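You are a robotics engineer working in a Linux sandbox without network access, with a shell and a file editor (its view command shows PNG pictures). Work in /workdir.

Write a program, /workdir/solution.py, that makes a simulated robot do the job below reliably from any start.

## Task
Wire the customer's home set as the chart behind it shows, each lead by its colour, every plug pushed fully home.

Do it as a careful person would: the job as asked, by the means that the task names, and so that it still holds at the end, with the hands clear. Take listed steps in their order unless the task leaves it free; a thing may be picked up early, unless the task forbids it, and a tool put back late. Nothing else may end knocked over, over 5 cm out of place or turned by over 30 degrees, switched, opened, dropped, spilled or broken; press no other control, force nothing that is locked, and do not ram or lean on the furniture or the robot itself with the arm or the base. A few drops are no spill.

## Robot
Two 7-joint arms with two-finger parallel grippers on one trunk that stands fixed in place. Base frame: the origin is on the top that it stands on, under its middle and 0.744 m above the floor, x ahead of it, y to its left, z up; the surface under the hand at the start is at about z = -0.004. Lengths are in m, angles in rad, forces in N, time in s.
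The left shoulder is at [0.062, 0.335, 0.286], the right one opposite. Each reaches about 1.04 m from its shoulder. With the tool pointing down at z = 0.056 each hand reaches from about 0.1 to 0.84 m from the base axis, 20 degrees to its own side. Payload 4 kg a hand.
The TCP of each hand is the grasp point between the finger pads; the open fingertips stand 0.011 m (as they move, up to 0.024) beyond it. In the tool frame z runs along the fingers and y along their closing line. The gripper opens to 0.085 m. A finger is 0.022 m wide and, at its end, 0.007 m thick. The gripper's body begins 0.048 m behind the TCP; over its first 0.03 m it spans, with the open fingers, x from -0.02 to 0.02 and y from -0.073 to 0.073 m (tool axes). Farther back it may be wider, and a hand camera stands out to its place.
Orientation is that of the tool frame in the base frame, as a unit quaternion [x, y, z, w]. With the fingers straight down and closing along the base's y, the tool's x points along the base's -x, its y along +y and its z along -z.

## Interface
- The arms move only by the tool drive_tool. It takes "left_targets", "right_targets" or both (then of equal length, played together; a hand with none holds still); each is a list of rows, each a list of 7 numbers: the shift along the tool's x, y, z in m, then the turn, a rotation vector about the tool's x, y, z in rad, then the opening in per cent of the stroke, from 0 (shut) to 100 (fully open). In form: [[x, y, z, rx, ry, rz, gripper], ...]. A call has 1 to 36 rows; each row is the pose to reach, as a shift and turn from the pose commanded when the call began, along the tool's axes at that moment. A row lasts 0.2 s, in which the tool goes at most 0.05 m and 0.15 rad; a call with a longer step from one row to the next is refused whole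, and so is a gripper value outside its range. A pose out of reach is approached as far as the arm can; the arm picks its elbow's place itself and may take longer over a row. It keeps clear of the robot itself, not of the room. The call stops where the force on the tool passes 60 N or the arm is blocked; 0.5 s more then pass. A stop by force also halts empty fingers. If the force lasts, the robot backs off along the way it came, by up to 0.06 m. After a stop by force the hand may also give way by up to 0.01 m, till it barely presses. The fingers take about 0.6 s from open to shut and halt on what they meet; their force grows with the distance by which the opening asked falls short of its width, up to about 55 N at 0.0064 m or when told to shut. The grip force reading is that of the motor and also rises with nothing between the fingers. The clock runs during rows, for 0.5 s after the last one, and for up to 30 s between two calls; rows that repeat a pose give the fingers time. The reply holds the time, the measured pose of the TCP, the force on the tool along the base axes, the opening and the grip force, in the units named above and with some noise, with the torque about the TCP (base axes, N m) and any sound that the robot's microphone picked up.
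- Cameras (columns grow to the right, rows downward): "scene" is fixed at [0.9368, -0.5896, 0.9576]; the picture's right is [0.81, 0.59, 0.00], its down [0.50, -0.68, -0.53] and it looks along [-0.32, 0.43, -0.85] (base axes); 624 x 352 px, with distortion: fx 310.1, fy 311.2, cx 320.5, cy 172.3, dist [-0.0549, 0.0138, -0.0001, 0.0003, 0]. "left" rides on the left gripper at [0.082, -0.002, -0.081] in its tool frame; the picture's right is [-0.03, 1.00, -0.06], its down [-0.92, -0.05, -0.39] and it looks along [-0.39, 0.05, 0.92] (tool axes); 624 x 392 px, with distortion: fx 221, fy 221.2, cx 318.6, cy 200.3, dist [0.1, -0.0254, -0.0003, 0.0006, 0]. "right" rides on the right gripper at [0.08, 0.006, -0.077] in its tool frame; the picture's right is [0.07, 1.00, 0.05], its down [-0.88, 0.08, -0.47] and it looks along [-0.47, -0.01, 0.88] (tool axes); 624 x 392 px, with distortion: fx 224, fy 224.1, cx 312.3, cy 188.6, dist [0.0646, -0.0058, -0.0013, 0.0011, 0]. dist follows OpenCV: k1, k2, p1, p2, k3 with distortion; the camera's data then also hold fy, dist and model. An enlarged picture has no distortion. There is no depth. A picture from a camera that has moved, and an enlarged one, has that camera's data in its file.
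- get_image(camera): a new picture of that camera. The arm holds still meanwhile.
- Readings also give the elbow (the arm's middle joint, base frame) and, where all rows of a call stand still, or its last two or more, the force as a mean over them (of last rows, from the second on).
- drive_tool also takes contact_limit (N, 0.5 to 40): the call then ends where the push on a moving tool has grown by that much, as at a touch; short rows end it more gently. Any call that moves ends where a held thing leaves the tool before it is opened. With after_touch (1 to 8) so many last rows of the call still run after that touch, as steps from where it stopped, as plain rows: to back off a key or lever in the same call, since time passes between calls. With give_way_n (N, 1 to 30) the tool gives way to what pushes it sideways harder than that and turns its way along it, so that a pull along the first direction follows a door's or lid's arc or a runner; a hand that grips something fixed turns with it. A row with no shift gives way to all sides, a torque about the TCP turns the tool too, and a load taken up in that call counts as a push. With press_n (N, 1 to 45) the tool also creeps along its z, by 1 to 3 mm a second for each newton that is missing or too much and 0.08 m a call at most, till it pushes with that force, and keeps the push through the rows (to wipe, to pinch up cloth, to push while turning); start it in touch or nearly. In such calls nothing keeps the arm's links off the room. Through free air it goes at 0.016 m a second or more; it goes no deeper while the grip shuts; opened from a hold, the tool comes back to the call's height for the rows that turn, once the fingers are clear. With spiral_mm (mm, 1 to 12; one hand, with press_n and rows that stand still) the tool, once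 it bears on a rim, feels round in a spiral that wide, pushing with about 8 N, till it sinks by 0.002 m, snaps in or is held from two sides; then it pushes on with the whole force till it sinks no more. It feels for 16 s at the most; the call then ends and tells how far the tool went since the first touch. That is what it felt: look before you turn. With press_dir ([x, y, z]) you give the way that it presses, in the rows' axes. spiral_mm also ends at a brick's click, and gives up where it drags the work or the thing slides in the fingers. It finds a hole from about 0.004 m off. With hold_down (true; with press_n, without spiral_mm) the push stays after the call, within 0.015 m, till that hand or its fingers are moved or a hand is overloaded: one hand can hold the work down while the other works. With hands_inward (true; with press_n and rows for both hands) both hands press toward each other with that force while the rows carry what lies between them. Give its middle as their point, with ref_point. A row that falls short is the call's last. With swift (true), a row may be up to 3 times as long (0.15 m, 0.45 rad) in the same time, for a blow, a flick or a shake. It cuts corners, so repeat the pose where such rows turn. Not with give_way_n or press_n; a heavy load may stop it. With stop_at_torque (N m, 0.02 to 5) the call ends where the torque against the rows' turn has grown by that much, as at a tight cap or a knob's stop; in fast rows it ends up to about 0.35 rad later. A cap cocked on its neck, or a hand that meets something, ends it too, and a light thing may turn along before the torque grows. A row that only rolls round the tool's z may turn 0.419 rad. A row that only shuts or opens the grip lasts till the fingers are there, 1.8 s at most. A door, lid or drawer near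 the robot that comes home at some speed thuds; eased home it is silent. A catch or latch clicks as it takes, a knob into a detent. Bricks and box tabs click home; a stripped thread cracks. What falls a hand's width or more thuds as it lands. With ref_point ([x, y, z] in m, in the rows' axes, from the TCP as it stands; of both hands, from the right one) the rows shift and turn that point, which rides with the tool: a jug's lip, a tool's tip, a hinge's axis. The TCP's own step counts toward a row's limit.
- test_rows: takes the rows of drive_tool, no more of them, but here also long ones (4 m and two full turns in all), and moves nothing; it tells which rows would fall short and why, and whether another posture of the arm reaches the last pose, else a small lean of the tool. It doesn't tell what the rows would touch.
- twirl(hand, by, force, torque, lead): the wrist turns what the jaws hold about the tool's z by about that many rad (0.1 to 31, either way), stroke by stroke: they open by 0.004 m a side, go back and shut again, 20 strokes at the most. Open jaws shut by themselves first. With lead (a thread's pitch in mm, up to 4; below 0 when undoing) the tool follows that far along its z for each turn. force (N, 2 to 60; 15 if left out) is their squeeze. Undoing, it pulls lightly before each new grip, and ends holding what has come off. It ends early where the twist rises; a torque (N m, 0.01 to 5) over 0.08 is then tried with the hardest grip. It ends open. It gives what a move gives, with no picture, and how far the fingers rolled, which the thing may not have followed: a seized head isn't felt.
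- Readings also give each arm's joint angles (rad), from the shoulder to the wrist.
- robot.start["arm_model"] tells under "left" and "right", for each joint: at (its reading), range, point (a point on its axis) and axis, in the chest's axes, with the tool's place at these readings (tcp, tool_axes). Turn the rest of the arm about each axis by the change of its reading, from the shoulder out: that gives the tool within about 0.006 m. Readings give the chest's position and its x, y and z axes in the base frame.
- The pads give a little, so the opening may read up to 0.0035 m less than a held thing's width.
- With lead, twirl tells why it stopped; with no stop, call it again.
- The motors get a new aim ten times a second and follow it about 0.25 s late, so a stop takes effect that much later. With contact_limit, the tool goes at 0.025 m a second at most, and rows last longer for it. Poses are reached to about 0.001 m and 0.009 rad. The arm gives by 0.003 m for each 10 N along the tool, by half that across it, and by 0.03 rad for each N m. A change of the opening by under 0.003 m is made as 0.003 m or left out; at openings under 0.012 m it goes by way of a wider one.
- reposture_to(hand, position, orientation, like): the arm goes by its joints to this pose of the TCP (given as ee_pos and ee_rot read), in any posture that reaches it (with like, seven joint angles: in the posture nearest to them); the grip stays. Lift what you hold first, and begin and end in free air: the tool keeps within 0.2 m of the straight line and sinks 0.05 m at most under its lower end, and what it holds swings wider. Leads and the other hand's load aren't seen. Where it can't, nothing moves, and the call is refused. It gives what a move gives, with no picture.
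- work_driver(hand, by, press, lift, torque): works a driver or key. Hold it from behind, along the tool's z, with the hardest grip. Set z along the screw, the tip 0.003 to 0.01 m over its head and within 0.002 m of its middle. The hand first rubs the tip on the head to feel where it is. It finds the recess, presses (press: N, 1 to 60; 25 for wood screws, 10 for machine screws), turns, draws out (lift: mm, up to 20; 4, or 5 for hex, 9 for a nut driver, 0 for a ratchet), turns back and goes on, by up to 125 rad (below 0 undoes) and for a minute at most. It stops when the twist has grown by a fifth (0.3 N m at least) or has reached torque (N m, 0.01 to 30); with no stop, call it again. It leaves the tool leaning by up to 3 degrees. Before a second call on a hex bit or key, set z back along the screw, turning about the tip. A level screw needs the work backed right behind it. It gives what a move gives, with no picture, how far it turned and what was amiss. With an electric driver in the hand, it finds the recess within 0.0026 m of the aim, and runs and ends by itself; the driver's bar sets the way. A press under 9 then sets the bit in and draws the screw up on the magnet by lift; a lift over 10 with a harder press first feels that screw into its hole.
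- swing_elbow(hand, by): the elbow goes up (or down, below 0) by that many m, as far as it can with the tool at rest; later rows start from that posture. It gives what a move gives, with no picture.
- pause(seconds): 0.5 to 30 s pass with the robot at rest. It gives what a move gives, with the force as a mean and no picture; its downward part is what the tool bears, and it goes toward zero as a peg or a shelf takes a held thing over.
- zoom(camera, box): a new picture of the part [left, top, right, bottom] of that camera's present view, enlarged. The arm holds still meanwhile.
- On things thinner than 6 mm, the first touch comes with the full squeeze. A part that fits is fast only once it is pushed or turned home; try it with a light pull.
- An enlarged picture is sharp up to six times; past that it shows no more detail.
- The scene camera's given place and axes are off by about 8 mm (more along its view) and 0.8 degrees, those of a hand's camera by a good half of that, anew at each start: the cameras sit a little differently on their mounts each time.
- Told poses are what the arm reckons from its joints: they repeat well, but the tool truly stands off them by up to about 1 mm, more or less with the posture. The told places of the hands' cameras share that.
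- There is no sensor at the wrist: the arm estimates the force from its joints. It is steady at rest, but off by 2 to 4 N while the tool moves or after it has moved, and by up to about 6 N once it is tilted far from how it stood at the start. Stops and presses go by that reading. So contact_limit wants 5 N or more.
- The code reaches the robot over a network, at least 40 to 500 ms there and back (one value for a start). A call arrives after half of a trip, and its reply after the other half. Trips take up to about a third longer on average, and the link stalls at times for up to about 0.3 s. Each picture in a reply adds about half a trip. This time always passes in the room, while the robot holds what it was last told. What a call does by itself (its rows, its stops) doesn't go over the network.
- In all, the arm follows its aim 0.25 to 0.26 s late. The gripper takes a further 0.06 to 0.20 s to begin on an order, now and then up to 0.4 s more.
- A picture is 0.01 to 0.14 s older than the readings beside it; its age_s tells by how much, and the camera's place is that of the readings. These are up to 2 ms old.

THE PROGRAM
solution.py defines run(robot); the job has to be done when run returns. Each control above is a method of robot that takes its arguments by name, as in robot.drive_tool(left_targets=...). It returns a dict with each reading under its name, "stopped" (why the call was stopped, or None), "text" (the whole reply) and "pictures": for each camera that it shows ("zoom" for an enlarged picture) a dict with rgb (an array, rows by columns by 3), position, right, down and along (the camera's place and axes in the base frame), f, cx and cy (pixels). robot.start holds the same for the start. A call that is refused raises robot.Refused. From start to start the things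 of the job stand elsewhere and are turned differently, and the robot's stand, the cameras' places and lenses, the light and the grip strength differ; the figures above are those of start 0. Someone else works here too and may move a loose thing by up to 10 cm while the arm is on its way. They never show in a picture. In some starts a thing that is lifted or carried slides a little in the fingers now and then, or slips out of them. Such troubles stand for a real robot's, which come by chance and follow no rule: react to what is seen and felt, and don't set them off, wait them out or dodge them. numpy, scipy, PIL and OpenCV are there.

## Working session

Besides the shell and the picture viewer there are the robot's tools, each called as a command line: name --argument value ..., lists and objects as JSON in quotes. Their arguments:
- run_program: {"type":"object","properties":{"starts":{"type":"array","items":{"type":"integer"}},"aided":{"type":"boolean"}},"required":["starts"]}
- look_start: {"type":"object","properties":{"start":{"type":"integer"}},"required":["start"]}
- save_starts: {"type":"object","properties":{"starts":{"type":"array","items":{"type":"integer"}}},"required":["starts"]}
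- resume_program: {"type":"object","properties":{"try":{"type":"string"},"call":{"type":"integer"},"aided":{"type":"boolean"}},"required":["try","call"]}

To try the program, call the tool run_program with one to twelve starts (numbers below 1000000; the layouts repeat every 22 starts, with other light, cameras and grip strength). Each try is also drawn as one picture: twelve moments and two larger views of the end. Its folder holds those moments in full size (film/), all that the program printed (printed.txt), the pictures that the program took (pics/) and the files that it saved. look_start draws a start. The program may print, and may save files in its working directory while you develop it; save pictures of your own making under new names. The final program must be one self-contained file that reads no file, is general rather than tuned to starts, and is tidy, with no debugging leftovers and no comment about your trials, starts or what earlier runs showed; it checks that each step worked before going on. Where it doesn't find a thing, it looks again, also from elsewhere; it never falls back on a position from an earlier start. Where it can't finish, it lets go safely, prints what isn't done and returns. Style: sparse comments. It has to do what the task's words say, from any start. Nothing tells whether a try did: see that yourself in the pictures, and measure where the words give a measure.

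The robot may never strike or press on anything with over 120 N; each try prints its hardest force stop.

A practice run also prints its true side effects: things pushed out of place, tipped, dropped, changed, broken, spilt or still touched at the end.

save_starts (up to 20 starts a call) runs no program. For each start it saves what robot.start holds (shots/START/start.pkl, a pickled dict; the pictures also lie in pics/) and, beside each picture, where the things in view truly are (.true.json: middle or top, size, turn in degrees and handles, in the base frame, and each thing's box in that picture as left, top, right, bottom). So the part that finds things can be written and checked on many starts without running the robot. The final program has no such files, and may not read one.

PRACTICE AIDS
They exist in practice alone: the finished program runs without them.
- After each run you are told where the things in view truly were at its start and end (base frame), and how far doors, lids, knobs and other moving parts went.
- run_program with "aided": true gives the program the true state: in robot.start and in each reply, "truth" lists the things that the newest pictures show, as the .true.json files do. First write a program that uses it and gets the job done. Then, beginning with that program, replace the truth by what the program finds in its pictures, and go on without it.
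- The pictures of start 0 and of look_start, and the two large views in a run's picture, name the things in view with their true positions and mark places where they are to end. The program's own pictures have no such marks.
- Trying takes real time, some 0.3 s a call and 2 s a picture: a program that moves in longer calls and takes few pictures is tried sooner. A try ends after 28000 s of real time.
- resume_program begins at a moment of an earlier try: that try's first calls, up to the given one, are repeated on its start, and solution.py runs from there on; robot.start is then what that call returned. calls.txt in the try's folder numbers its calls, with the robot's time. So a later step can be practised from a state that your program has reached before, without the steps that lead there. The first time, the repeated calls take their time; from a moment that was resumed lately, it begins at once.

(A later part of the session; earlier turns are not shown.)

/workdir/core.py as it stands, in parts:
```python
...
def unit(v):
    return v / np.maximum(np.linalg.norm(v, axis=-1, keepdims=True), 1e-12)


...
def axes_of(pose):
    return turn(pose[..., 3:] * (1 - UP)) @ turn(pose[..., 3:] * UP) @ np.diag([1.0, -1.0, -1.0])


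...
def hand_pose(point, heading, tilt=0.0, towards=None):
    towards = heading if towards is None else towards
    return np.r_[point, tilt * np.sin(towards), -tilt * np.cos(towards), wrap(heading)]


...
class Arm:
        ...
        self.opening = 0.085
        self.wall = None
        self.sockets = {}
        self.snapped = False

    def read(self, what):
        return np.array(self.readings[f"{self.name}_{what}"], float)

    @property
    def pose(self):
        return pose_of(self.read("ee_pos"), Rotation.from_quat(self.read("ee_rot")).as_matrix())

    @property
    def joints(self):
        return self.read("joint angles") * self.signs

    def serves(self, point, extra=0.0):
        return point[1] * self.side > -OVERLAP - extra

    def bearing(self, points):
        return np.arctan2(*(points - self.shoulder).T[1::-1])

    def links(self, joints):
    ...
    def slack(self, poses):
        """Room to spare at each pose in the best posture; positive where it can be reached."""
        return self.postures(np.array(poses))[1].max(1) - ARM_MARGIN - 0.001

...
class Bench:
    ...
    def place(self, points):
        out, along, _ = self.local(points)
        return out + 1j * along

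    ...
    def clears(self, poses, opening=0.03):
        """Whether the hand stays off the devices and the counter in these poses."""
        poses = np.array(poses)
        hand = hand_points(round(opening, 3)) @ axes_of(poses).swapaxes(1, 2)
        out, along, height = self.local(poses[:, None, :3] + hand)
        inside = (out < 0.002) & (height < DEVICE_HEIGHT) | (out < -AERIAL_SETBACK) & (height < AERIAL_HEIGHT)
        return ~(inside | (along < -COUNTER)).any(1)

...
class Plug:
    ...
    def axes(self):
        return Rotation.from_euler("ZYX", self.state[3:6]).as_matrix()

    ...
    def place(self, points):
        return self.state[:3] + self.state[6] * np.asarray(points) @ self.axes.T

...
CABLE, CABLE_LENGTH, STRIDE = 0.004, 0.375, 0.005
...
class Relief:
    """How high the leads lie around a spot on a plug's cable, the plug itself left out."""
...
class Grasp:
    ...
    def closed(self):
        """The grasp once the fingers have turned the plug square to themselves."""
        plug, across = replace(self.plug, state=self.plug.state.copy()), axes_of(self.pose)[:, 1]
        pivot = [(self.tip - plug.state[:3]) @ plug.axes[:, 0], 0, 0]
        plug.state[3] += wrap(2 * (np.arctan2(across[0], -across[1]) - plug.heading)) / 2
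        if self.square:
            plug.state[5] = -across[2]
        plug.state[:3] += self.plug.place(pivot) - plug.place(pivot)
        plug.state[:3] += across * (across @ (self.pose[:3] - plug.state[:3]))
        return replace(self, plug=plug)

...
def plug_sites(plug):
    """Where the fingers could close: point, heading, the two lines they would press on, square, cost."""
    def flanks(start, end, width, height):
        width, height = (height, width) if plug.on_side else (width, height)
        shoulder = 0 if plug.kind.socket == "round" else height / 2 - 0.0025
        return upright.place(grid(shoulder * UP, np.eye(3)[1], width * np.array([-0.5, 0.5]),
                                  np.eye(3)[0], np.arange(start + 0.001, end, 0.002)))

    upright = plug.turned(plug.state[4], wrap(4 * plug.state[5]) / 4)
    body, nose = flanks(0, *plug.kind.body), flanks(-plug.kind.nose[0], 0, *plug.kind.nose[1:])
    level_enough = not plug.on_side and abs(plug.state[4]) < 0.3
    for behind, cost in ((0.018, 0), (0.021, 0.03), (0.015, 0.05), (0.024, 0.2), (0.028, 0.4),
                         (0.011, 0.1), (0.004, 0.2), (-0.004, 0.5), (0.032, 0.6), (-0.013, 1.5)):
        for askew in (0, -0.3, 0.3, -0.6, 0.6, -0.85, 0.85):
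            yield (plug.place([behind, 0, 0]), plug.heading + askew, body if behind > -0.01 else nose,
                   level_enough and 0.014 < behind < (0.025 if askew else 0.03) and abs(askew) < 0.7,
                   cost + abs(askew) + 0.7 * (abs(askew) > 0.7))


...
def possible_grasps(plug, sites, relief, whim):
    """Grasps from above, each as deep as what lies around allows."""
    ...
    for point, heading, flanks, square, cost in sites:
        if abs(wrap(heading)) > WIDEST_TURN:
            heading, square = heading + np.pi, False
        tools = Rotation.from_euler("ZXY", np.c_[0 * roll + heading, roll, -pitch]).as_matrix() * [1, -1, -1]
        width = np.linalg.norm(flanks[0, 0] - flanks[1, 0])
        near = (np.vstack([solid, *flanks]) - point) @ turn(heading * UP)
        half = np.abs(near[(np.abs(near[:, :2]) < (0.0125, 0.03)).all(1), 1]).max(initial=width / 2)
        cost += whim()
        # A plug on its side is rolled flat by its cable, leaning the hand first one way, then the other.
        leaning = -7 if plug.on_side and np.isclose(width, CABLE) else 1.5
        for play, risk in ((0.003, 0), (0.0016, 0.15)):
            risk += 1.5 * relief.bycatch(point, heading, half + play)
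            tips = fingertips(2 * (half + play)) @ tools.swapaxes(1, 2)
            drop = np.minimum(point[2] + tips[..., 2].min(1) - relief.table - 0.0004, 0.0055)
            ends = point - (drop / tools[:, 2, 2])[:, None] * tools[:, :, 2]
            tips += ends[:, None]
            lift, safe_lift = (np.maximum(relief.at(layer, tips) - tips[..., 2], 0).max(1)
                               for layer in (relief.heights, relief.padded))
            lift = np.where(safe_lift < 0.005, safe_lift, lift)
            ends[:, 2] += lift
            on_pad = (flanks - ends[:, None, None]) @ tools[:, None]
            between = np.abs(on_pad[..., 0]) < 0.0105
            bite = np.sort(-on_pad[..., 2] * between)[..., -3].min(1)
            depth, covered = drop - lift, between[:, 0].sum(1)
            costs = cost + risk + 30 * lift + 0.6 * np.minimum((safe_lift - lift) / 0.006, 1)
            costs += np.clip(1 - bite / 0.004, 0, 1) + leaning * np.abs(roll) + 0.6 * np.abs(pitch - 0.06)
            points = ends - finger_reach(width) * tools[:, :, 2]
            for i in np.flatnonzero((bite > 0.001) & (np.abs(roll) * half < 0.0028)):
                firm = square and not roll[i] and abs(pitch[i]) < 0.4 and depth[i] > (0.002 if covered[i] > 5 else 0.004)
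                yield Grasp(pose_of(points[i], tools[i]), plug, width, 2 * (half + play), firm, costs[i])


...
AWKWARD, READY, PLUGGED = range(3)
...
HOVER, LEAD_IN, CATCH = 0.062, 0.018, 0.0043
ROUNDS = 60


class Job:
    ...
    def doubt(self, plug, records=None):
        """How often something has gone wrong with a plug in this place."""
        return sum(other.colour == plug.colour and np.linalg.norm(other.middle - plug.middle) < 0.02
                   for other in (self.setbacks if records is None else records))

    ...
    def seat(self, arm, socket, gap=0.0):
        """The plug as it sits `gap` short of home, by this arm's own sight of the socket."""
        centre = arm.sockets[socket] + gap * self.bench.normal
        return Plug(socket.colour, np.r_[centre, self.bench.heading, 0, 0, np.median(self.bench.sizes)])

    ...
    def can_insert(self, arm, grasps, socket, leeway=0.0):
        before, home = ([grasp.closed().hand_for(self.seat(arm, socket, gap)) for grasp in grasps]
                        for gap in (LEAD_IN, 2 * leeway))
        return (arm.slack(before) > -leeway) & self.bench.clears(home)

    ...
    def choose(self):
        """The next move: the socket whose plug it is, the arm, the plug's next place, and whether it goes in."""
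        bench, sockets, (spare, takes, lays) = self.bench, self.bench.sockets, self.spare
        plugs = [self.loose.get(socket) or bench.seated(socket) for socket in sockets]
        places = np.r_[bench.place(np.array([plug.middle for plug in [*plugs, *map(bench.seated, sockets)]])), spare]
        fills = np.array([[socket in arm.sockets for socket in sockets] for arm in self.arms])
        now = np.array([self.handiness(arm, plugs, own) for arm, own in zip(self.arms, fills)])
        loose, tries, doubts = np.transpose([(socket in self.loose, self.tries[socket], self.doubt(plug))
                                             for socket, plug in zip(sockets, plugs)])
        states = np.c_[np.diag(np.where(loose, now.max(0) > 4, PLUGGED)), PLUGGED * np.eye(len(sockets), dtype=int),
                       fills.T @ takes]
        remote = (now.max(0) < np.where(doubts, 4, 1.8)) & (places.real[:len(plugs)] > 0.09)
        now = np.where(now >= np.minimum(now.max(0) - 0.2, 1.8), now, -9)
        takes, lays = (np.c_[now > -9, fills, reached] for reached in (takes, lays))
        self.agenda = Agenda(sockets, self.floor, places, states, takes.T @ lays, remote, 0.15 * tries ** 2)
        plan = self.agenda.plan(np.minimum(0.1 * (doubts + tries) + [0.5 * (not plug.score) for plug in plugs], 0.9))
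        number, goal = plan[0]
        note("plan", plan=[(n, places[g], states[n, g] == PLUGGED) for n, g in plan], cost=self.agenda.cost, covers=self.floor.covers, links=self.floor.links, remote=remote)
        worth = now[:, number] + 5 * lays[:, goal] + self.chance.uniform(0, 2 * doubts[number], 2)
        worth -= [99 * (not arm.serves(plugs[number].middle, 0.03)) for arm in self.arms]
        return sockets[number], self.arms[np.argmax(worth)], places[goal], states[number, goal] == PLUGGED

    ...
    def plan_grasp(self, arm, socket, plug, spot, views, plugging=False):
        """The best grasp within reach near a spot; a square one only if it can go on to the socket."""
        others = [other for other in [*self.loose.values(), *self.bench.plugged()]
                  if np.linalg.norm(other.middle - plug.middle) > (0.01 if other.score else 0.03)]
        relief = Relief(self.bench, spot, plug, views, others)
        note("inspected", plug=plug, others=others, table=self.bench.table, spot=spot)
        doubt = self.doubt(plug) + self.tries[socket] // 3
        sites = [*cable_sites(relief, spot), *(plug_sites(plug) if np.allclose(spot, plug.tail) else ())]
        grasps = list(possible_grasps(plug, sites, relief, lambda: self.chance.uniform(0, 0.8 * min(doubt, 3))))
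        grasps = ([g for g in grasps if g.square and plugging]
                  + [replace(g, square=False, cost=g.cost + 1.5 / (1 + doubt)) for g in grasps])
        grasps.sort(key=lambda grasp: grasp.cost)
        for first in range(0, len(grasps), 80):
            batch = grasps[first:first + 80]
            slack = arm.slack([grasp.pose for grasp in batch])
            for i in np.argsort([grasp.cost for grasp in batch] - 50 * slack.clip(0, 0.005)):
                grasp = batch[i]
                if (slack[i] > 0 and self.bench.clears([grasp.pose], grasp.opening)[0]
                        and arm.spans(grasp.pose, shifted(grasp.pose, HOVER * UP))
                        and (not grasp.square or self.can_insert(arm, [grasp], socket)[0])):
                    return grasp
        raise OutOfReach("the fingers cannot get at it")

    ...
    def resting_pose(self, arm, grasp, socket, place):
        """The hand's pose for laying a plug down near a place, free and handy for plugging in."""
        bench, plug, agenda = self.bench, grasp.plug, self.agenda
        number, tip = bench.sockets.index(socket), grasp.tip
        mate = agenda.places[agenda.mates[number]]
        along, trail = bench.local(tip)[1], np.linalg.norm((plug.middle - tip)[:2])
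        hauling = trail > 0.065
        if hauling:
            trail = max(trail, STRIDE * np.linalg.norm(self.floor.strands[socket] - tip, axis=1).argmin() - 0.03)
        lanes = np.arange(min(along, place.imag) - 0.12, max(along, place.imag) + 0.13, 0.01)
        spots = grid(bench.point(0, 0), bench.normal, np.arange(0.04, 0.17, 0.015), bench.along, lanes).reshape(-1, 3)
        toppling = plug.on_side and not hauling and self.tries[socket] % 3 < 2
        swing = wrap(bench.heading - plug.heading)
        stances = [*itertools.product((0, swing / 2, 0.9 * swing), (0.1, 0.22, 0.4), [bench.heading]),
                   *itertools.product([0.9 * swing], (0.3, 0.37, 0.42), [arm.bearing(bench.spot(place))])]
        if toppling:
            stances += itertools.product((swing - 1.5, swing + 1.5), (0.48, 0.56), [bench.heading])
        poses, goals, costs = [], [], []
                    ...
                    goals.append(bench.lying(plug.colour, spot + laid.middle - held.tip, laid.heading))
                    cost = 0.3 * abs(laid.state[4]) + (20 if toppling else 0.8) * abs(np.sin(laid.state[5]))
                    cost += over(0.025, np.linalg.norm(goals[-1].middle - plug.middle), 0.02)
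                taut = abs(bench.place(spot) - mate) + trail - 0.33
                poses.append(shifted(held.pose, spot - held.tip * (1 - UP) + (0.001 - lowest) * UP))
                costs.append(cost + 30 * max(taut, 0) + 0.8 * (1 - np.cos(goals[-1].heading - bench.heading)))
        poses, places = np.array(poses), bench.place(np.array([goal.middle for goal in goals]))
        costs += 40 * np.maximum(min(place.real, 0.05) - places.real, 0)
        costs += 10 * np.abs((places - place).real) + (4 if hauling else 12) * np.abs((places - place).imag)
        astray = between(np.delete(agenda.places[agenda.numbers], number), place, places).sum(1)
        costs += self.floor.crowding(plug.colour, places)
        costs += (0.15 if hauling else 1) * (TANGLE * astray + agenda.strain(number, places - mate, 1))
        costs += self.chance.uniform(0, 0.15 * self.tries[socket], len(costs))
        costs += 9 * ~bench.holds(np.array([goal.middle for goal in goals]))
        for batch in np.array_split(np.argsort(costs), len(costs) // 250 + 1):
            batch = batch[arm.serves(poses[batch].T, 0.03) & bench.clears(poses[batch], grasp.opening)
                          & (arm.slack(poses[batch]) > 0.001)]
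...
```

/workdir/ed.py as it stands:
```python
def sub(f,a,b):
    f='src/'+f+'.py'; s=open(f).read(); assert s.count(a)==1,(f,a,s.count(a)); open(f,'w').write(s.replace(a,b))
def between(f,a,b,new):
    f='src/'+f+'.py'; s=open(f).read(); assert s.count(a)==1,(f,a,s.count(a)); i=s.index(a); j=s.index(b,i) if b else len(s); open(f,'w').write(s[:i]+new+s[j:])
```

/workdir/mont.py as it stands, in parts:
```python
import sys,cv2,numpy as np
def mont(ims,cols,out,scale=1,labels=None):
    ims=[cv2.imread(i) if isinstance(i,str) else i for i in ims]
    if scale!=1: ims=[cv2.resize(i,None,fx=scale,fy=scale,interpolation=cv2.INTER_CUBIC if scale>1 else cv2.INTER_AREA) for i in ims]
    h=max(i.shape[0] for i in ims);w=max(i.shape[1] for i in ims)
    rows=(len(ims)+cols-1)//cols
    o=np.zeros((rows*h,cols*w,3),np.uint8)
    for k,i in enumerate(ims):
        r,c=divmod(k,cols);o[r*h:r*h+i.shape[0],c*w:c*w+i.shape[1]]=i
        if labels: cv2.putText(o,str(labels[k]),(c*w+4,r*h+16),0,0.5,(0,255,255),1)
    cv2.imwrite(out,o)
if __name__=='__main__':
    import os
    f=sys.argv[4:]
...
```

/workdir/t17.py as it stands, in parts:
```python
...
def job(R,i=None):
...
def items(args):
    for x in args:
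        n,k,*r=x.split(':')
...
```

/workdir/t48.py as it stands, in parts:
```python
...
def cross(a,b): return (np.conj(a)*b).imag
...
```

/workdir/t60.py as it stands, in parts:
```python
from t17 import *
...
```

```bash
cd /workdir && sed -i 's/s.casts={h:colour_cast(\(\[v for v in s.views if v.arm==h and v.n<=s.map\[.n.\] and v.hand\[2\]<0.2\]\),s.bench)/s.casts={h:colour_cast(\1 or s.views[:30],s.bench)/' rv.py; python rv.py 029_start44 | cut -c1-200; cat ov.py gv.py cv.py
```

```text
== 029_start44 L0 cpu [50] t [2143.3]  ND yellow  10. 
0 n8 l yellow(76,561|-96) s0.7>9 i0.7 z8 st12(129,553|83) c2.2 t0.15 ROLL-1.4 w12.0
1 n51 l yellow(131,521|-91) s0.5>9!580 i0.6 z13 st14(55,580|-4) c2.9 t0.39 w14.3
2 n84 l yellow(123,524|-91) s0.7>9!580 i0.7 z10 st3(37,569|-5) c2.5 t0.31 w5.6
3 n116 l yellow(118,529|-95) s0.8>9!580 i0.7 z10 st14(42,577|-5) c1.5 t0.28 w14.3
4 n148 r yellow(127,522|-100) s0.8>9!580 i0.7 z12 st14(83,568|-83) c1.9 t0.55 w14.0
5 n177 l yellow(94,532|-84) s0.7>9 i0.7 z9 st14(41,574|-7) c1.2 t0.25 w14.0
6 n205 l yellow(117,519|-88) s0.7>9!580 i0.7 z11 st14(47,582|-4) c1.2 t0.28 w14.0
7 n237 l yellow(116,513|-90) s0.7>9!580 i0.7 z12 st3(39,580|-5) c2.4 t0.29 w2.5
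8 n269 r yellow(121,520|-97) s0.8>9!580 i0.7 z14 st14(53,576|-13) c1.3 t0.33 w14.0
   n 9 {}
# ov.py 018:11:0,5,9 ... -> v/a.png plan mosaics of the surveys (devices at the bottom, socket 0 on the right)
from rv import *
def plan(R,i,px=0.0012):
    a=R.att[i]; b=R.bench; G=grid(b.point(0,0,0.008),b.normal,np.arange(0.3,-0.035,-px),b.along,np.arange(0.9,-0.15,-px))
    S=np.array([v.sample(G,v.unhidden()) for v in a['over']]); D=np.array([np.abs((G-v.eye)@b.along) for v in a['over']])+9*np.isnan(S[...,0])
    im=np.take_along_axis(S,D.argmin(0)[None,...,None],0)[0]; im=np.uint8(255*(np.nan_to_num(im)/255)**0.8)[...,::-1].copy()
    uv=lambda p:(int((0.9-b.local(p)[1])/px),int((0.3-b.local(p)[0])/px))
    for p in a['survey']['plugs']: cv2.circle(im,uv(p.middle),2,(255,0,255),-1)
    if 'attempt' in a: cv2.circle(im,uv(a['attempt']['plug'].middle),22,(255,0,255),1)
    if 'grasp' in a: cv2.arrowedLine(im,uv(a['attempt']['plug'].middle),uv(a['goal']['goal'].middle if 'goal' in a else b.sockets[a['attempt']['socket']].centre),(255,0,255),1)
    cv2.putText(im,'%s:%d'%(R.name.split('start')[1],i),(3,14),0,0.5,(0,255,255)); return im
if __name__=='__main__':
    ims=[]
    for x in sys.argv[1:]:
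        n,k,i=x.split(':'); R=Run(n+'_start'+k); ims+=[plan(R,int(j)) for j in i.split(',')]
    mont(ims,2,'v/a.png')
# gv.py 024:103:9,12 -> fingertips drawn on a close view and the hover view
from t17 import *
ims=[]
for R,i in items(sys.argv[1:]):
    a=R.att[i]; g=a['grasp']['grasp']; b=R.bench; p=g.plug; A=axes_of(g.pose)
    print(R.name,i,'x%.1f z%.1f open%.1f askew%.2f pitch%.2f roll%.2f c%.1f sl%.1f'%(1000*(g.tip-p.state[:3])@p.axes[:,0],1000*(g.tip[2]-a['inspected']['table']),1000*g.opening,wrap(g.pose[5]-p.heading),A[2,0],A[2,1],g.cost,1000*[x for x in job(R).arms if x.name==a['attempt']['arm']][0].slack([g.pose])[0]),'w',a.get('grip',{}).get('width'),a.get('grip',{}).get('off'))
    v=a['hover']['view']; im=v.rgb[...,::-1].copy()
    for q in v.project(g.pose[:3]+(fingertips(g.opening)+[0,0,finger_reach(g.opening)])@A.T): cv2.circle(im,tuple(np.int32(q)),1,(255,0,255),-1)
    cv2.putText(im,'%s:%d'%(R.name[9:],i),(3,14),0,0.5,(0,255,255)); ims.append(cv2.resize(im,None,fx=.7,fy=.7,interpolation=cv2.INTER_AREA))
mont(ims,4,'v/a.png')
# cv.py 019:32:21 ... -> the three close views of attempts
from rv import *
RR={}; ims=[]
for x in sys.argv[1:]:
    n,k,i=x.split(':'); n=n+'_start'+k; R=RR[n]=RR.get(n) or Run(n)
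    for j in i.split(','):
        for v in R.att[int(j)]['views'][:2]:
            im=v.rgb[...,::-1][:,90:534].copy(); cv2.putText(im,k+':'+j,(3,14),0,0.5,(0,255,255)); ims.append(im)
mont(ims,4,'v/a.png')
```

```bash
cd /workdir && python ov.py 029:44:0,1,2,5 && cp v/a.png v/b.png && python cv.py 029:44:1,3 && python -c "
import cv2,numpy as np
a=cv2.imread('v/a.png');b=cv2.imread('v/b.png');w=min(a.shape[1],b.shape[1]);cv2.imwrite('v/a.png',np.vstack([b[:,:w],a[:,:w]]))"; python t60.py 029:44:0,3 | cut -c1-170
```

```text
0 n8 l yellow(76,561|-96) s0.7>9 i0.7 z8 st12(129,553|83) c2.2 t0.15 ROLL-1.4 w12.0
   grasp
   16 drive l [ 76. 579.  91.] [-0.09 -0.12 -1.63] room 23.2 best 30.1 [-0.44  0.85  0.17  1.31 -0.23  0.85  1.43] [0.0, -2.9, -2.6] None
   17 repos l [ 76. 579.  91.] [-0.09 -0.12 -1.63] room 23.9 best 30.1 [-0.51  0.86  0.31  1.31 -0.37  0.88  1.53] [1.1, -1.4, -1.4] None
   18 repos l [ 76. 579.  91.] [-0.09 -0.13 -1.63] room 25.9 best 30.3 [-0.64  0.9   0.57  1.32 -0.62  0.94  1.69] [0.2, -0.9, -1.7] None
   hover
   20 drive l [ 76. 579.  47.] [-0.09 -0.12 -1.64] room 17.4 best 17.6 [-0.62  0.96  0.52  1.34 -0.64  0.86  1.71] [-0.8, -2.8, -1.7] None
   21 drive l [ 77. 579.  29.] [-0.09 -0.12 -1.65] room 9.1 best 9.6 [-0.61  0.99  0.5   1.34 -0.64  0.83  1.73] [-0.6, -1.8, -2.0] None
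   22 drive l [ 77. 579.  29.] [-0.09 -0.12 -1.65] room 9.1 best 9.6 [-0.61  0.99  0.5   1.34 -0.64  0.83  1.73] [-0.5, -1.8, -2.0] None
   grip
   goal
   23 drive l [ 77. 579.  79.] [-0.09 -0.12 -1.65] room 25.4 best 27.7 [-0.64  0.92  0.55  1.31 -0.61  0.93  1.7 ] [2.9, -0.9, -4.4] None
   24 repos l [ 76. 578.  80.] [-0.09 -0.12 -1.65] room 23.3 best 27.6 [-0.5   0.88  0.28  1.31 -0.35  0.86  1.52] [0.8, -1.1, -2.6] None
   25 repos l [ 76. 579.  80.] [-0.09 -0.12 -1.65] room 17.1 best 27.4 [-0.37  0.87  0.03  1.3  -0.09  0.84  1.35] [0.7, -2.4, -2.0] None
   26 repos l [ 77. 579.  79.] [-0.09 -0.12 -1.65] room 6.5 best 27.3 [-0.25  0.89 -0.19  1.29  0.14  0.84  1.19] [0.1, -2.5, -3.1] None
   27 drive l [ 95. 559.  80.] [-0.04 -0.32 -0.24] room 15.2 best 22.2 [-0.58  0.85  0.26  1.42 -0.18  0.59 -0.06] [0.4, -1.6, -3.0] None
   28 drive l [113. 542.  81.] [ 0.01 -0.52  1.18] room 10.3 best 12.9 [-0.9   0.93  0.68  1.52 -0.65  0.42 -1.21] [-1.6, -0.9, -2.8] None
   29 drive l [117. 536.  79.] [ 0.02 -0.56  1.53] room 9.4 best 9.2 [-0.96  0.97  0.76  1.54 -0.78  0.39 -1.48] [-2.2, -3.7, -2.7] None
   30 repos l [117. 536.  80.] [ 0.02 -0.56  1.53] room 7.6 best 9.2 [-0.9   0.93  0.62  1.53 -0.5   0.34 -1.7 ] [0.9, -2.2, -3.6] None
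   31 repos l [116. 536.  79.] [ 0.02 -0.56  1.53] room 6.7 best 9.1 [-0.82  0.9   0.48  1.53 -0.17  0.3  -1.97] [-0.1, -3.0, -3.9] None
   32 repos l [117. 536.  79.] [ 0.02 -0.56  1.53] room 6.7 best 9.2 [-0.75  0.88  0.36  1.53  0.14  0.3  -2.23] [-0.2, -1.9, -2.0] None
   33 repos l [117. 536.  79.] [ 0.02 -0.56  1.53] room 7.4 best 9.2 [-0.67  0.86  0.22  1.52  0.45  0.33 -2.49] [0.6, -2.2, -2.6] None
   34 repos l [117. 536.  79.] [ 0.02 -0.56  1.53] room 9.0 best 9.3 [-0.55  0.86  0.    1.52  0.82  0.4  -2.78] [-1.4, -3.2, -2.8] None
   35 drive l [117. 536.  32.] [ 0.02 -0.56  1.53] room 5.2 best 5.5 [-0.66  0.94  0.2   1.53  0.64  0.26 -2.7 ] [0.1, -2.6, 0.3] None
   36 drive l [117. 536.  32.] [ 0.02 -0.56  1.54] room 5.2 best 5.5 [-0.66  0.95  0.2   1.53  0.64  0.26 -2.7 ] [0.1, -2.4, 1.2] None
   37 drive l [ 84. 539.  84.] [ 0.02 -0.56  1.54] room 6.7 best 7.1 [-0.7   0.81  0.2   1.63  0.62  0.3  -2.68] [1.0, -3.2, -3.3] None
   38 repos l [ 84. 539.  84.] [ 0.02 -0.56  1.53] room 5.5 best 7.7 [-0.8   0.82  0.37  1.64  0.22  0.26 -2.34] [-0.3, -2.5, -2.3] None
   39 repos l [ 85. 539.  84.] [ 0.02 -0.56  1.53] room 5.3 best 7.4 [-0.87  0.84  0.48  1.64 -0.1   0.26 -2.06] [-1.0, -3.0, -1.4] None
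   40 repos l [ 84. 539.  84.] [ 0.02 -0.56  1.53] room 6.1 best 7.3 [-0.94  0.87  0.62  1.64 -0.48  0.28 -1.73] [-2.4, -2.3, -1.8] None
   41 repos l [ 85. 540.  84.] [ 0.02 -0.56  1.53] room 7.8 best 7.7 [-1.01  0.92  0.76  1.65 -0.78  0.34 -1.48] [-1.4, -2.7, -3.5] None
   42 drive l [ 80. 539. 205.] [ 0.   -0.16  0.2 ] room 26.8 best 26.9 [-0.69  0.82  0.5   1.05 -0.32  1.21 -0.46] [0.0, -3.0, -3.2] None
   43 drive l [ 80. 540. 220.] [ 0.   -0.09  0.04] room 22.3 best 22.6 [-0.62  0.84  0.45  0.91 -0.31  1.36 -0.32] [1.3, -1.5, -2.4] None
   44 drive l [ 68. 751. 240.] [ 0.01 -0.28  0.04] room 24.7 best 30.1 [-0.44  0.51  0.48  1.51 -0.26  0.9   0.06] [0.1, -2.2, -4.3] None
   46 drive l [ 70. 513. 239.] [ 0.01 -0.28  0.04] room 29.3 best 29.3 [-0.79  0.73  0.51  1.13 -0.22  1.1  -0.4 ] [1.1, -2.3, -3.0] None
   48 drive l [-57. 906. 305.] [-0.  -0.3  0. ] room 22.8 best 24.1 [-0.25  0.15  0.6   1.79 -0.23  0.95  0.43] [0.3, -1.7, -4.6] None
   49 drive r [ 69. 276. 240.] [ 0.   -0.28  0.03] room 30.1 best 29.6 [ 0.79  0.7  -1.    1.4   0.67  1.08 -0.29] [0.5, -0.1, 1.0] None
   51 drive r [ 70.  37. 239.] [ 0.02 -0.28  0.04] room 29.2 best 29.4 [ 0.27  0.69 -0.91  1.38  0.75  1.13 -0.77] [0.3, 0.4, 1.3] None
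3 n116 l yellow(118,529|-95) s0.8>9!580 i0.7 z10 st14(42,577|-5) c1.5 t0.28 w14.3
   grasp
   125 drive l [115. 539.  94.] [-0.09 -0.26 -1.65] room 20.4 best 26.4 [-0.59  0.9   0.34  1.26 -0.35  0.76  1.46] [0.2, -2.3, -2.9] None
   126 repos l [115. 539.  94.] [-0.09 -0.26 -1.65] room 21.4 best 26.4 [-0.66  0.92  0.48  1.26 -0.51  0.79  1.57] [0.4, -1.2, -3.5] None
   127 repos l [115. 539.  94.] [-0.09 -0.27 -1.64] room 24.0 best 26.3 [-0.77  0.97  0.74  1.26 -0.78  0.88  1.72] [-0.4, -2.7, -3.3] None
   hover
   129 drive l [114. 540.  48.] [-0.1  -0.26 -1.65] room 14.0 best 13.8 [-0.74  1.03  0.67  1.29 -0.8   0.8   1.76] [0.4, -0.6, -2.6] None
   130 drive l [113. 539.  31.] [-0.1  -0.27 -1.65] room 8.6 best 8.9 [-0.74  1.04  0.65  1.31 -0.82  0.74  1.78] [0.0, -2.9, -1.9] None
   131 drive l [113. 539.  32.] [-0.1  -0.27 -1.65] room 9.0 best 9.2 [-0.74  1.04  0.65  1.31 -0.82  0.74  1.78] [-0.3, -2.9, -1.2] None
   grip
   goal
   132 drive l [114. 539.  80.] [-0.1  -0.27 -1.65] room 22.7 best 24.4 [-0.76  0.98  0.7   1.29 -0.78  0.84  1.74] [1.5, -0.6, -3.1] None
   133 drive l [ 44. 574.  80.] [-0.   -0.11 -0.26] room 17.7 best 29.1 [-0.92  1.03  1.02  1.39 -0.93  1.1   0.46] [0.6, -3.2, -2.8] None
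   134 drive l [ 38. 577.  80.] [ 0.   -0.1  -0.15] room 15.9 best 29.4 [-0.93  1.04  1.04  1.4  -0.93  1.12  0.35] [0.9, -1.0, -2.7] None
   135 repos l [ 37. 577.  80.] [ 0.   -0.1  -0.15] room 29.3 best 29.3 [-0.89  0.99  0.92  1.4  -0.83  1.06  0.3 ] [0.9, -1.7, -2.7] None
   136 repos l [ 37. 577.  80.] [ 0.   -0.1  -0.15] room 26.6 best 29.5 [-0.8   0.92  0.71  1.4  -0.64  0.97  0.18] [0.1, -1.6, -2.1] None
   137 drive l [ 38. 577.  34.] [ 0.   -0.1  -0.15] room 23.9 best 24.8 [-0.78  0.98  0.67  1.42 -0.68  0.88  0.2 ] [0.3, -2.2, -2.7] None
   138 drive l [ 38. 577.  34.] [ 0.   -0.1  -0.14] room 23.7 best 24.5 [-0.78  0.98  0.67  1.42 -0.68  0.87  0.2 ] [1.4, -2.2, -2.8] None
   139 drive l [ 38. 576.  95.] [ 0.   -0.1  -0.14] room 27.3 best 30.1 [-0.81  0.9   0.73  1.38 -0.62  0.99  0.16] [0.9, -1.6, -3.9] None
   140 drive l [ 80. 576. 220.] [ 0.01 -0.1   0.03] room 22.0 best 24.7 [-0.74  0.86  0.81  1.02 -0.57  1.37 -0.1 ] [-0.3, -0.4, -3.9] None
   141 drive l [ 85. 728. 241.] [ 0.01 -0.28  0.04] room 28.3 best 30.1 [-0.66  0.64  0.87  1.44 -0.56  1.02  0.23] [-0.4, -1.7, -3.6] None
   143 drive l [ 86. 489. 239.] [ 0.01 -0.28  0.04] room 25.4 best 25.3 [-0.91  0.87  0.86  1.   -0.55  1.24 -0.27] [1.2, -1.4, -3.3] None
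   145 drive l [-55. 905. 307.] [ 0.   -0.3   0.01] room 22.9 best 24.5 [-0.58  0.21  1.02  1.78 -0.35  0.99  0.56] [2.4, -2.9, -4.5] None
   146 drive r [ 86. 252. 239.] [ 0.01 -0.28  0.04] room 29.5 best 29.8 [ 0.66  0.69 -0.87  1.35  0.61  1.06 -0.29] [0.7, -0.2, -2.0] None
   148 drive r [ 85.  14. 240.] [ 0.01 -0.28  0.03] room 29.0 best 30.3 [ 0.17  0.71 -0.81  1.28  0.69  1.13 -0.72] [1.1, 1.0, -1.0] None
```

View /workdir/v/a.png

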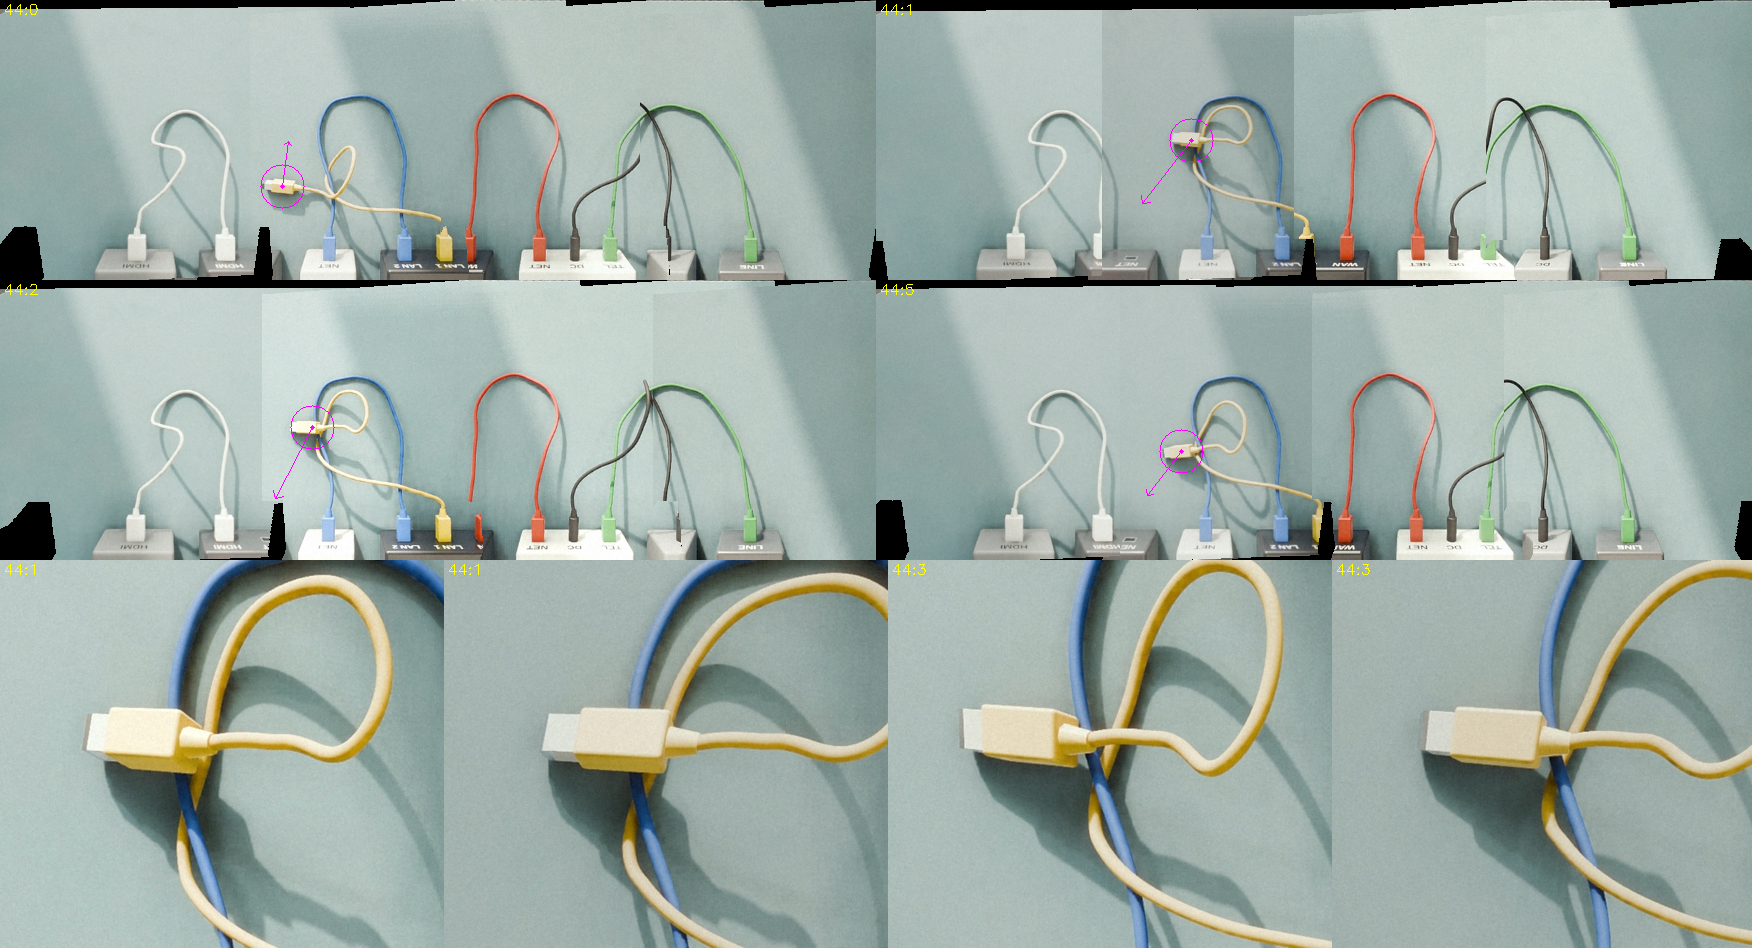

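```bash
cd /workdir && python - <<'E'
from ed import *
sub('h_grasp','''            plug.state[5] = -across[2]
''','''            side = across * np.sign(across @ plug.axes[:, 1])
            top = unit(np.cross(plug.axes[:, 0], side))
            plug.state[3:6] = Rotation.from_matrix(np.c_[np.cross(side, top), side, top]).as_euler("ZYX")
''')
sub('h_grasp','''    @property
    def widest(self):''','''    @property
    def slanting(self):
        _, across, ahead = axes_of(self.pose)[2]
        return abs(across) > 0.01 or -ahead < np.cos(0.4) or abs(self.plug.state[4]) > 0.3

    @property
    def widest(self):''')
sub('h_grasp','''    level_enough = not plug.on_side and abs(plug.state[4]) < 0.3
''','')
sub('h_grasp','level_enough and 0.014','not plug.on_side and 0.014')
sub('h_grasp','firm = square and not roll[i] and abs(pitch[i]) < 0.4 and depth[i]','firm = square and depth[i]')
sub('j_job','''        grasps = ([g for g in grasps if g.square and plugging]
''','''        grasps = ([g for g in grasps if g.square and plugging and (self.tries[socket] >= PATIENCE or not g.slanting)]
''')
sub('j_job','ROUNDS = 60\n','ROUNDS = 80\nPATIENCE = 3  # moves of one plug, after which less handy ways are tried\n')
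sub('j_job','''        states = np.c_[np.diag(np.where(loose, now.max(0) > 4, PLUGGED)), PLUGGED * np.eye(len(sockets), dtype=int),
                       fills.T @ takes]
''','''        ready = now.max(0) > np.where(tries < PATIENCE, 4, 1.8)
        states = np.c_[np.diag(np.where(loose, ready, PLUGGED)), PLUGGED * np.eye(len(sockets), dtype=int), fills.T @ takes]
''')
sub('j_job','''        lanes = np.arange(min(along, place.imag) - 0.12,''','''        whim = 0.02 * np.clip(self.tries[socket] - PATIENCE, 0, 5) * self.chance.uniform(-1, 1)
        lanes = np.arange(min(along, place.imag) - 0.12,''')
sub('j_job','* np.abs((places - place).imag)','* np.abs((places - place).imag - whim)')
E
python mkresume.py 020_start44 21 9
```

```text
resume 020_start44 at 822
```

resume_program --try "020_start44" --call 822

```text
start 44: the program ran to its end; ended at 2095 s after 267 calls; force stops 0; side effects: none; picture: runs/030_start44/film.png
truly, at the start (base frame, m): green lead middle [0.75, -0.302, -0.002]; green plug middle [0.691, -0.407, 0.002], turned 142.0 degrees; green plug middle [0.666, -0.358, 0.002], turned 149.0 degrees; black lead middle [0.763, -0.53, -0.001]; black plug middle [0.698, -0.473, 0.002], turned 60.0 degrees; black plug middle [0.649, -0.5, 0.001], turned 59.0 degrees; red lead middle [0.736, -0.028, -0.002]; red plug middle [0.627, -0.074, 0.002], turned 93.0 degrees; red plug middle [0.629, -0.005, 0.002], turned 112.0 degrees; yellow lead middle [0.718, 0.171, -0.002]; yellow plug middle [0.666, 0.096, 0.002], turned 134.0 degrees; yellow plug middle [0.614, 0.119, 0.002], turned 82.0 degrees; blue lead middle [0.725, -0.206, -0.002]; blue plug middle [0.618, -0.261, 0.002], turned 108.0 degrees; blue plug middle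 [0.621, -0.186, 0.002], turned 82.0 degrees; white lead middle [0.671, 0.282, -0.002]
truly, at the end (base frame, m): green lead middle [0.698, -0.388, 0.011]; green plug middle [0.598, -0.481, 0.027], turned 92.0 degrees; green plug middle [0.592, -0.307, 0.027], turned 92.0 degrees; black lead middle [0.691, -0.339, 0.028]; black plug middle [0.592, -0.268, 0.028], turned 91.0 degrees; black plug middle [0.596, -0.387, 0.027], turned -88.0 degrees; red lead middle [0.695, -0.194, 0.011]; red plug middle [0.589, -0.229, 0.027], turned 92.0 degrees; red plug middle [0.586, -0.15, 0.027], turned 92.0 degrees; yellow lead middle [0.653, -0.014, 0.022]; yellow plug middle [0.616, 0.043, 0.012], turned 172.0 degrees; yellow plug middle [0.584, -0.105, 0.027], turned 94.0 degrees; blue lead middle [0.688, -0.011, 0.009]; blue plug middle [0.583, -0.061, 0.027], turned 92.0 degrees; blue plug middle [0.58, 0.022, 0.027], turned 92.0 degrees; white lead middle [0.669, 0.199, 0.02]
Not done: the yellow plug is not home in socket 10.
```

```bash
cd /workdir && python rv.py 030_start44 | cut -c1-260
```

```text
== 030_start44 L0 cpu [51] t [2095.3]  ND yellow  10. 
0 n8 l yellow(76,558|-95) s0.7>9 i0.8 z8 st12(98,588|83) c1.8 t0.15 ROLL-1.4 w12.0
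1 n43 l yellow(61,522|-101) s0.7>9!580 i0.8 z20 st14(66,580|-2) c1.7 t0.15 w14.0
2 n73 l yellow(54,531|-105) s0.5>9!560 i0.6 z21 st14(51,568|11) c1.7 t0.15 ROLL0.6 w17.6
3 n101 l yellow(49,524|-98) s0.4>9 i0.6 z21 st14(38,591|-2) c0.8 t0.08 ROLL0.7 w18.5
4 n132 miss1 r yellow(21,504|-34) s0.0>9 i0.6 z20 st12(60,562|-48) c1.8 t0.20 ROLL1.1 w12.0
5 n164 l yellow(57,516|-111) s0.6>9 i0.6 z16 st12(36,581|-8) c1.4 t0.15 ROLL-1.0 w12.0
6 n192 l yellow(47,534|-116) s0.4>9 i0.5 z15 st14(81,578|-52) c1.7 t0.08 ROLL-0.7 w12.0
7 n220 l yellow(62,530|-110) s0.5>9 i0.5 z13 SQ c0.8 t0.29 ROLL-0.5 w18.5
8 n250 l yellow(45,524|-84) s0.5>9 i0.5 z17 HAUL55(82,461) ROLL-0.7 !! the fingers cannot get at it
   n 9 {}
```

```bash
cd /workdir && python cv.py 030:44:1,3,5,7 && python -c "
import cv2
a=cv2.imread('v/a.png');cv2.imwrite('v/a.png',cv2.resize(a,None,fx=.8,fy=.8,interpolation=cv2.INTER_AREA))"
```

```text
(no output)
```

View /workdir/v/a.png

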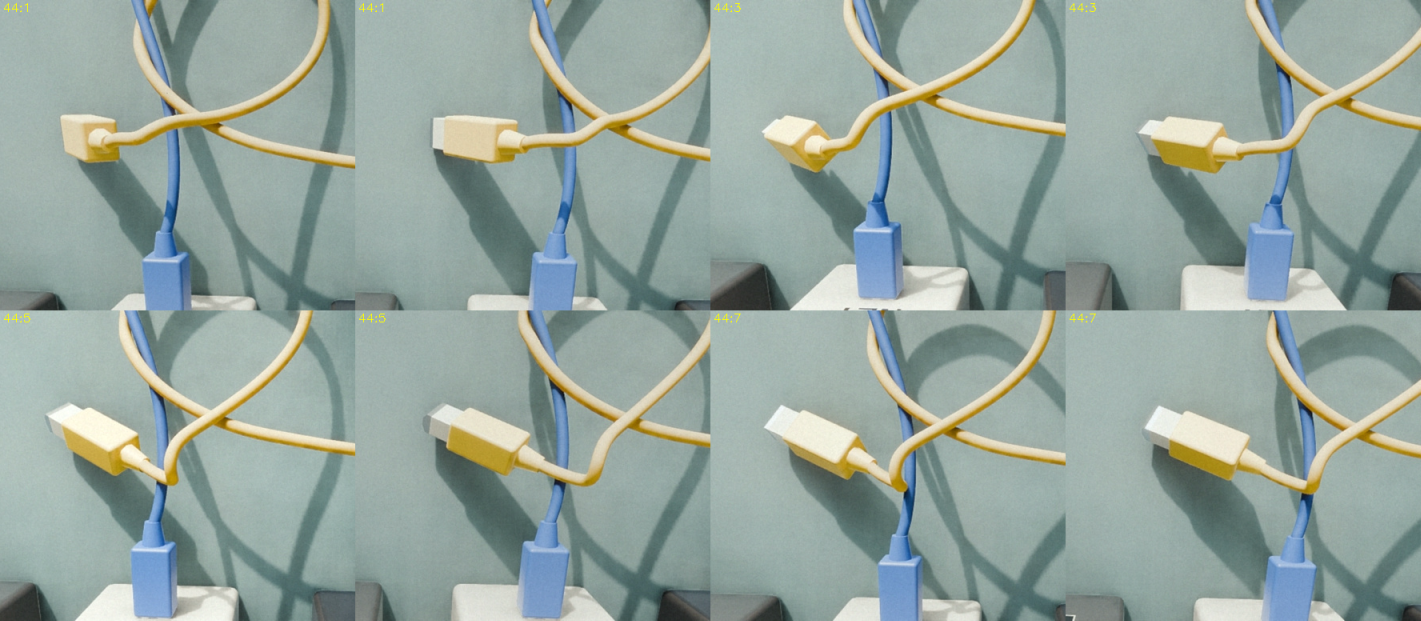

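```bash
cd /workdir && python - <<'E'
from ed import *
between('h_grasp','        # A plug on its side is rolled flat','        for play, risk in','''        cant = plug.state[5] * np.cos(heading - plug.heading) * (width > 0.012 and not plug.on_side)
        leaning = 1.5 * np.abs(roll) + 4 * np.maximum(np.abs(roll - cant) - 0.25, 0) + 0.6 * np.abs(pitch - 0.06)
        if plug.on_side and np.isclose(width, CABLE):
            # It is rolled flat by its cable, with the hand leaning first one way, then the other.
            leaning -= 8 * np.abs(roll)
''')
sub('h_grasp','+ leaning * np.abs(roll) + 0.6 * np.abs(pitch - 0.06)','+ leaning')
sub('j_job','''        doubt = self.doubt(plug) + self.tries[socket] // 3
''','''        doubt = self.doubt(plug)
        whim = functools.partial(self.chance.uniform, 0, 0.8 * min(doubt + self.tries[socket] // PATIENCE, 3))
''')
sub('j_job','lambda: self.chance.uniform(0, 0.8 * min(doubt, 3))))','whim))')
E
python mkresume.py 020_start44 21 12
```

```text
resume 020_start44 at 822
```

resume_program --try "020_start44" --call 822

```text
start 44: the program ran to its end; ended at 2273 s after 343 calls; force stops 0; side effects: none; picture: runs/031_start44/film.png
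truly, at the start (base frame, m): green lead middle [0.75, -0.302, -0.002]; green plug middle [0.691, -0.407, 0.002], turned 142.0 degrees; green plug middle [0.666, -0.358, 0.002], turned 149.0 degrees; black lead middle [0.763, -0.53, -0.001]; black plug middle [0.698, -0.473, 0.002], turned 60.0 degrees; black plug middle [0.649, -0.5, 0.001], turned 59.0 degrees; red lead middle [0.736, -0.028, -0.002]; red plug middle [0.627, -0.074, 0.002], turned 93.0 degrees; red plug middle [0.629, -0.005, 0.002], turned 112.0 degrees; yellow lead middle [0.718, 0.171, -0.002]; yellow plug middle [0.666, 0.096, 0.002], turned 134.0 degrees; yellow plug middle [0.614, 0.119, 0.002], turned 82.0 degrees; blue lead middle [0.725, -0.206, -0.002]; blue plug middle [0.618, -0.261, 0.002], turned 108.0 degrees; blue plug middle [0.621, -0.186, 0.002], turned 82.0 degrees; white lead middle [0.671, 0.282, -0.002]
truly, at the end (base frame, m): green lead middle [0.698, -0.388, 0.011]; green plug middle [0.598, -0.481, 0.027], turned 92.0 degrees; green plug middle [0.592, -0.307, 0.027], turned 92.0 degrees; black lead middle [0.691, -0.339, 0.028]; black plug middle [0.592, -0.268, 0.028], turned 91.0 degrees; black plug middle [0.596, -0.387, 0.027], turned -88.0 degrees; red lead middle [0.695, -0.194, 0.011]; red plug middle [0.589, -0.229, 0.027], turned 92.0 degrees; red plug middle [0.586, -0.15, 0.027], turned 92.0 degrees; yellow lead middle [0.655, -0.014, 0.017]; yellow plug middle [0.631, 0.052, 0.014], turned 18.0 degrees; yellow plug middle [0.584, -0.105, 0.027], turned 94.0 degrees; blue lead middle [0.688, -0.011, 0.009]; blue plug middle [0.583, -0.061, 0.027], turned 92.0 degrees; blue plug middle [0.58, 0.022, 0.027], turned 92.0 degrees; white lead middle [0.669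, 0.199, 0.02]
Not done: the yellow plug is not home in socket 10.
```

```bash
cd /workdir && python rv.py 031_start44 | cut -c1-260
```

```text
== 031_start44 L0 cpu [82] t [2273.3]  ND yellow  10. 
0 n8 l yellow(76,561|-96) s0.7>9 i0.8 z8 st12(98,589|83) c1.8 t0.15 ROLL-1.4 w12.0
1 n42 l yellow(62,521|-100) s0.7>9 i0.8 z20 st14(36,590|-1) c1.7 t0.15 w14.0
2 n72 l yellow(47,527|-90) s0.6>9!580 i0.7 z21 st14(36,575|1) c1.5 t0.08 w14.0
3 n99 l yellow(45,527|-88) s0.6>9 i0.8 z20 st14(34,584|-7) c1.5 t0.08 w14.0
4 n127 l yellow(44,525|-91) s0.6>9 i0.8 z21 st14(49,582|5) c1.6 t0.08 w14.0
5 n155 l yellow(48,531|-94) s0.6>9 i0.7 z21 st14(38,580|0) c1.7 t0.08 w14.0
6 n182 l yellow(45,527|-92) s0.6>9 i0.8 z20 st14(37,556|1) c1.9 t0.08 w14.0
7 n210 l yellow(37,524|-86) s0.6>9 i0.8 z21 st14(38,582|2) c2.2 t0.08 w14.0
8 n238 l yellow(44,529|-90) s0.6>9 i0.8 z20 st14(39,581|-9) c1.8 t0.08 w14.0
9 n265 l yellow(47,531|-91) s0.6>9 i0.5 z21 st14 c1.9 t0.10 w17.9 !! the fingers closed to 0.0179 m
10 n292 l yellow(44,528|-101) s0.5>9 i0.7 z21 st14(37,567|-1) c1.4 t0.15 w14.0
11 n320 l yellow(41,529|-89) s0.6>9 i0.7 z23 st14(81,544|-9) c1.0 t0.08 w14.0
   n 12 {}
```

```bash
cd /workdir && cat > t75.py <<'E'
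from t17 import *
for R,i in items(sys.argv[1:]):
    a=R.att[i]; j=job(R); b=R.bench; I=a['inspected']; p=I['plug']; print(i,p.state[3:],a['grasp']['grasp'].tip-p.state[:3])
    arm=[x for x in j.arms if x.name==a['attempt']['arm']][0]; s=b.sockets[a['attempt']['socket']]
    rel=Relief(b,I['spot'],p,a['views'][:3],I['others'])
    G=[g for g in possible_grasps(p,list(plug_sites(p)),rel,lambda:0) if g.square]
    sl=arm.slack([g.pose for g in G])>0; cl=b.clears([g.pose for g in G],0.024); ci=j.can_insert(arm,G,s)
    T=np.array([np.hypot(*g.pose[3:5]) for g in G])
    print(len(G),sl.sum(),cl.sum(),ci.sum(),(sl&ci).sum(),(cl&ci).sum(),(sl&cl&ci).sum(),'tilt ok',T[sl&cl].max(),'tilt ins',np.unique(T[ci].round(2)))
    print([(t,round(1000*arm.slack([hand_pose(j.seat(arm,s,0.018).place([0.02,0,0.02]),b.heading,t)])[0],1)) for t in (-0.4,-0.3,-0.2,-0.1,0)])
E
python t75.py 031:44:3,5
```

```text
3 [-1.208 -0.894  0.     0.957] [ 0.005 -0.012  0.01 ]
1515 866 995 0 0 0 0 tilt ok 0.5636122138302162 tilt ins []
[(-0.4, np.float64(-50.0)), (-0.3, np.float64(-42.6)), (-0.2, np.float64(-21.3)), (-0.1, np.float64(-1.5)), (0, np.float64(15.9))]
5 [-1.354 -0.882  0.23   0.958] [ 0.002 -0.009  0.006]
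1731 892 1281 0 0 0 0 tilt ok 0.563612213830216 tilt ins []
[(-0.4, np.float64(-50.0)), (-0.3, np.float64(-42.6)), (-0.2, np.float64(-21.3)), (-0.1, np.float64(-1.5)), (0, np.float64(15.9))]
```

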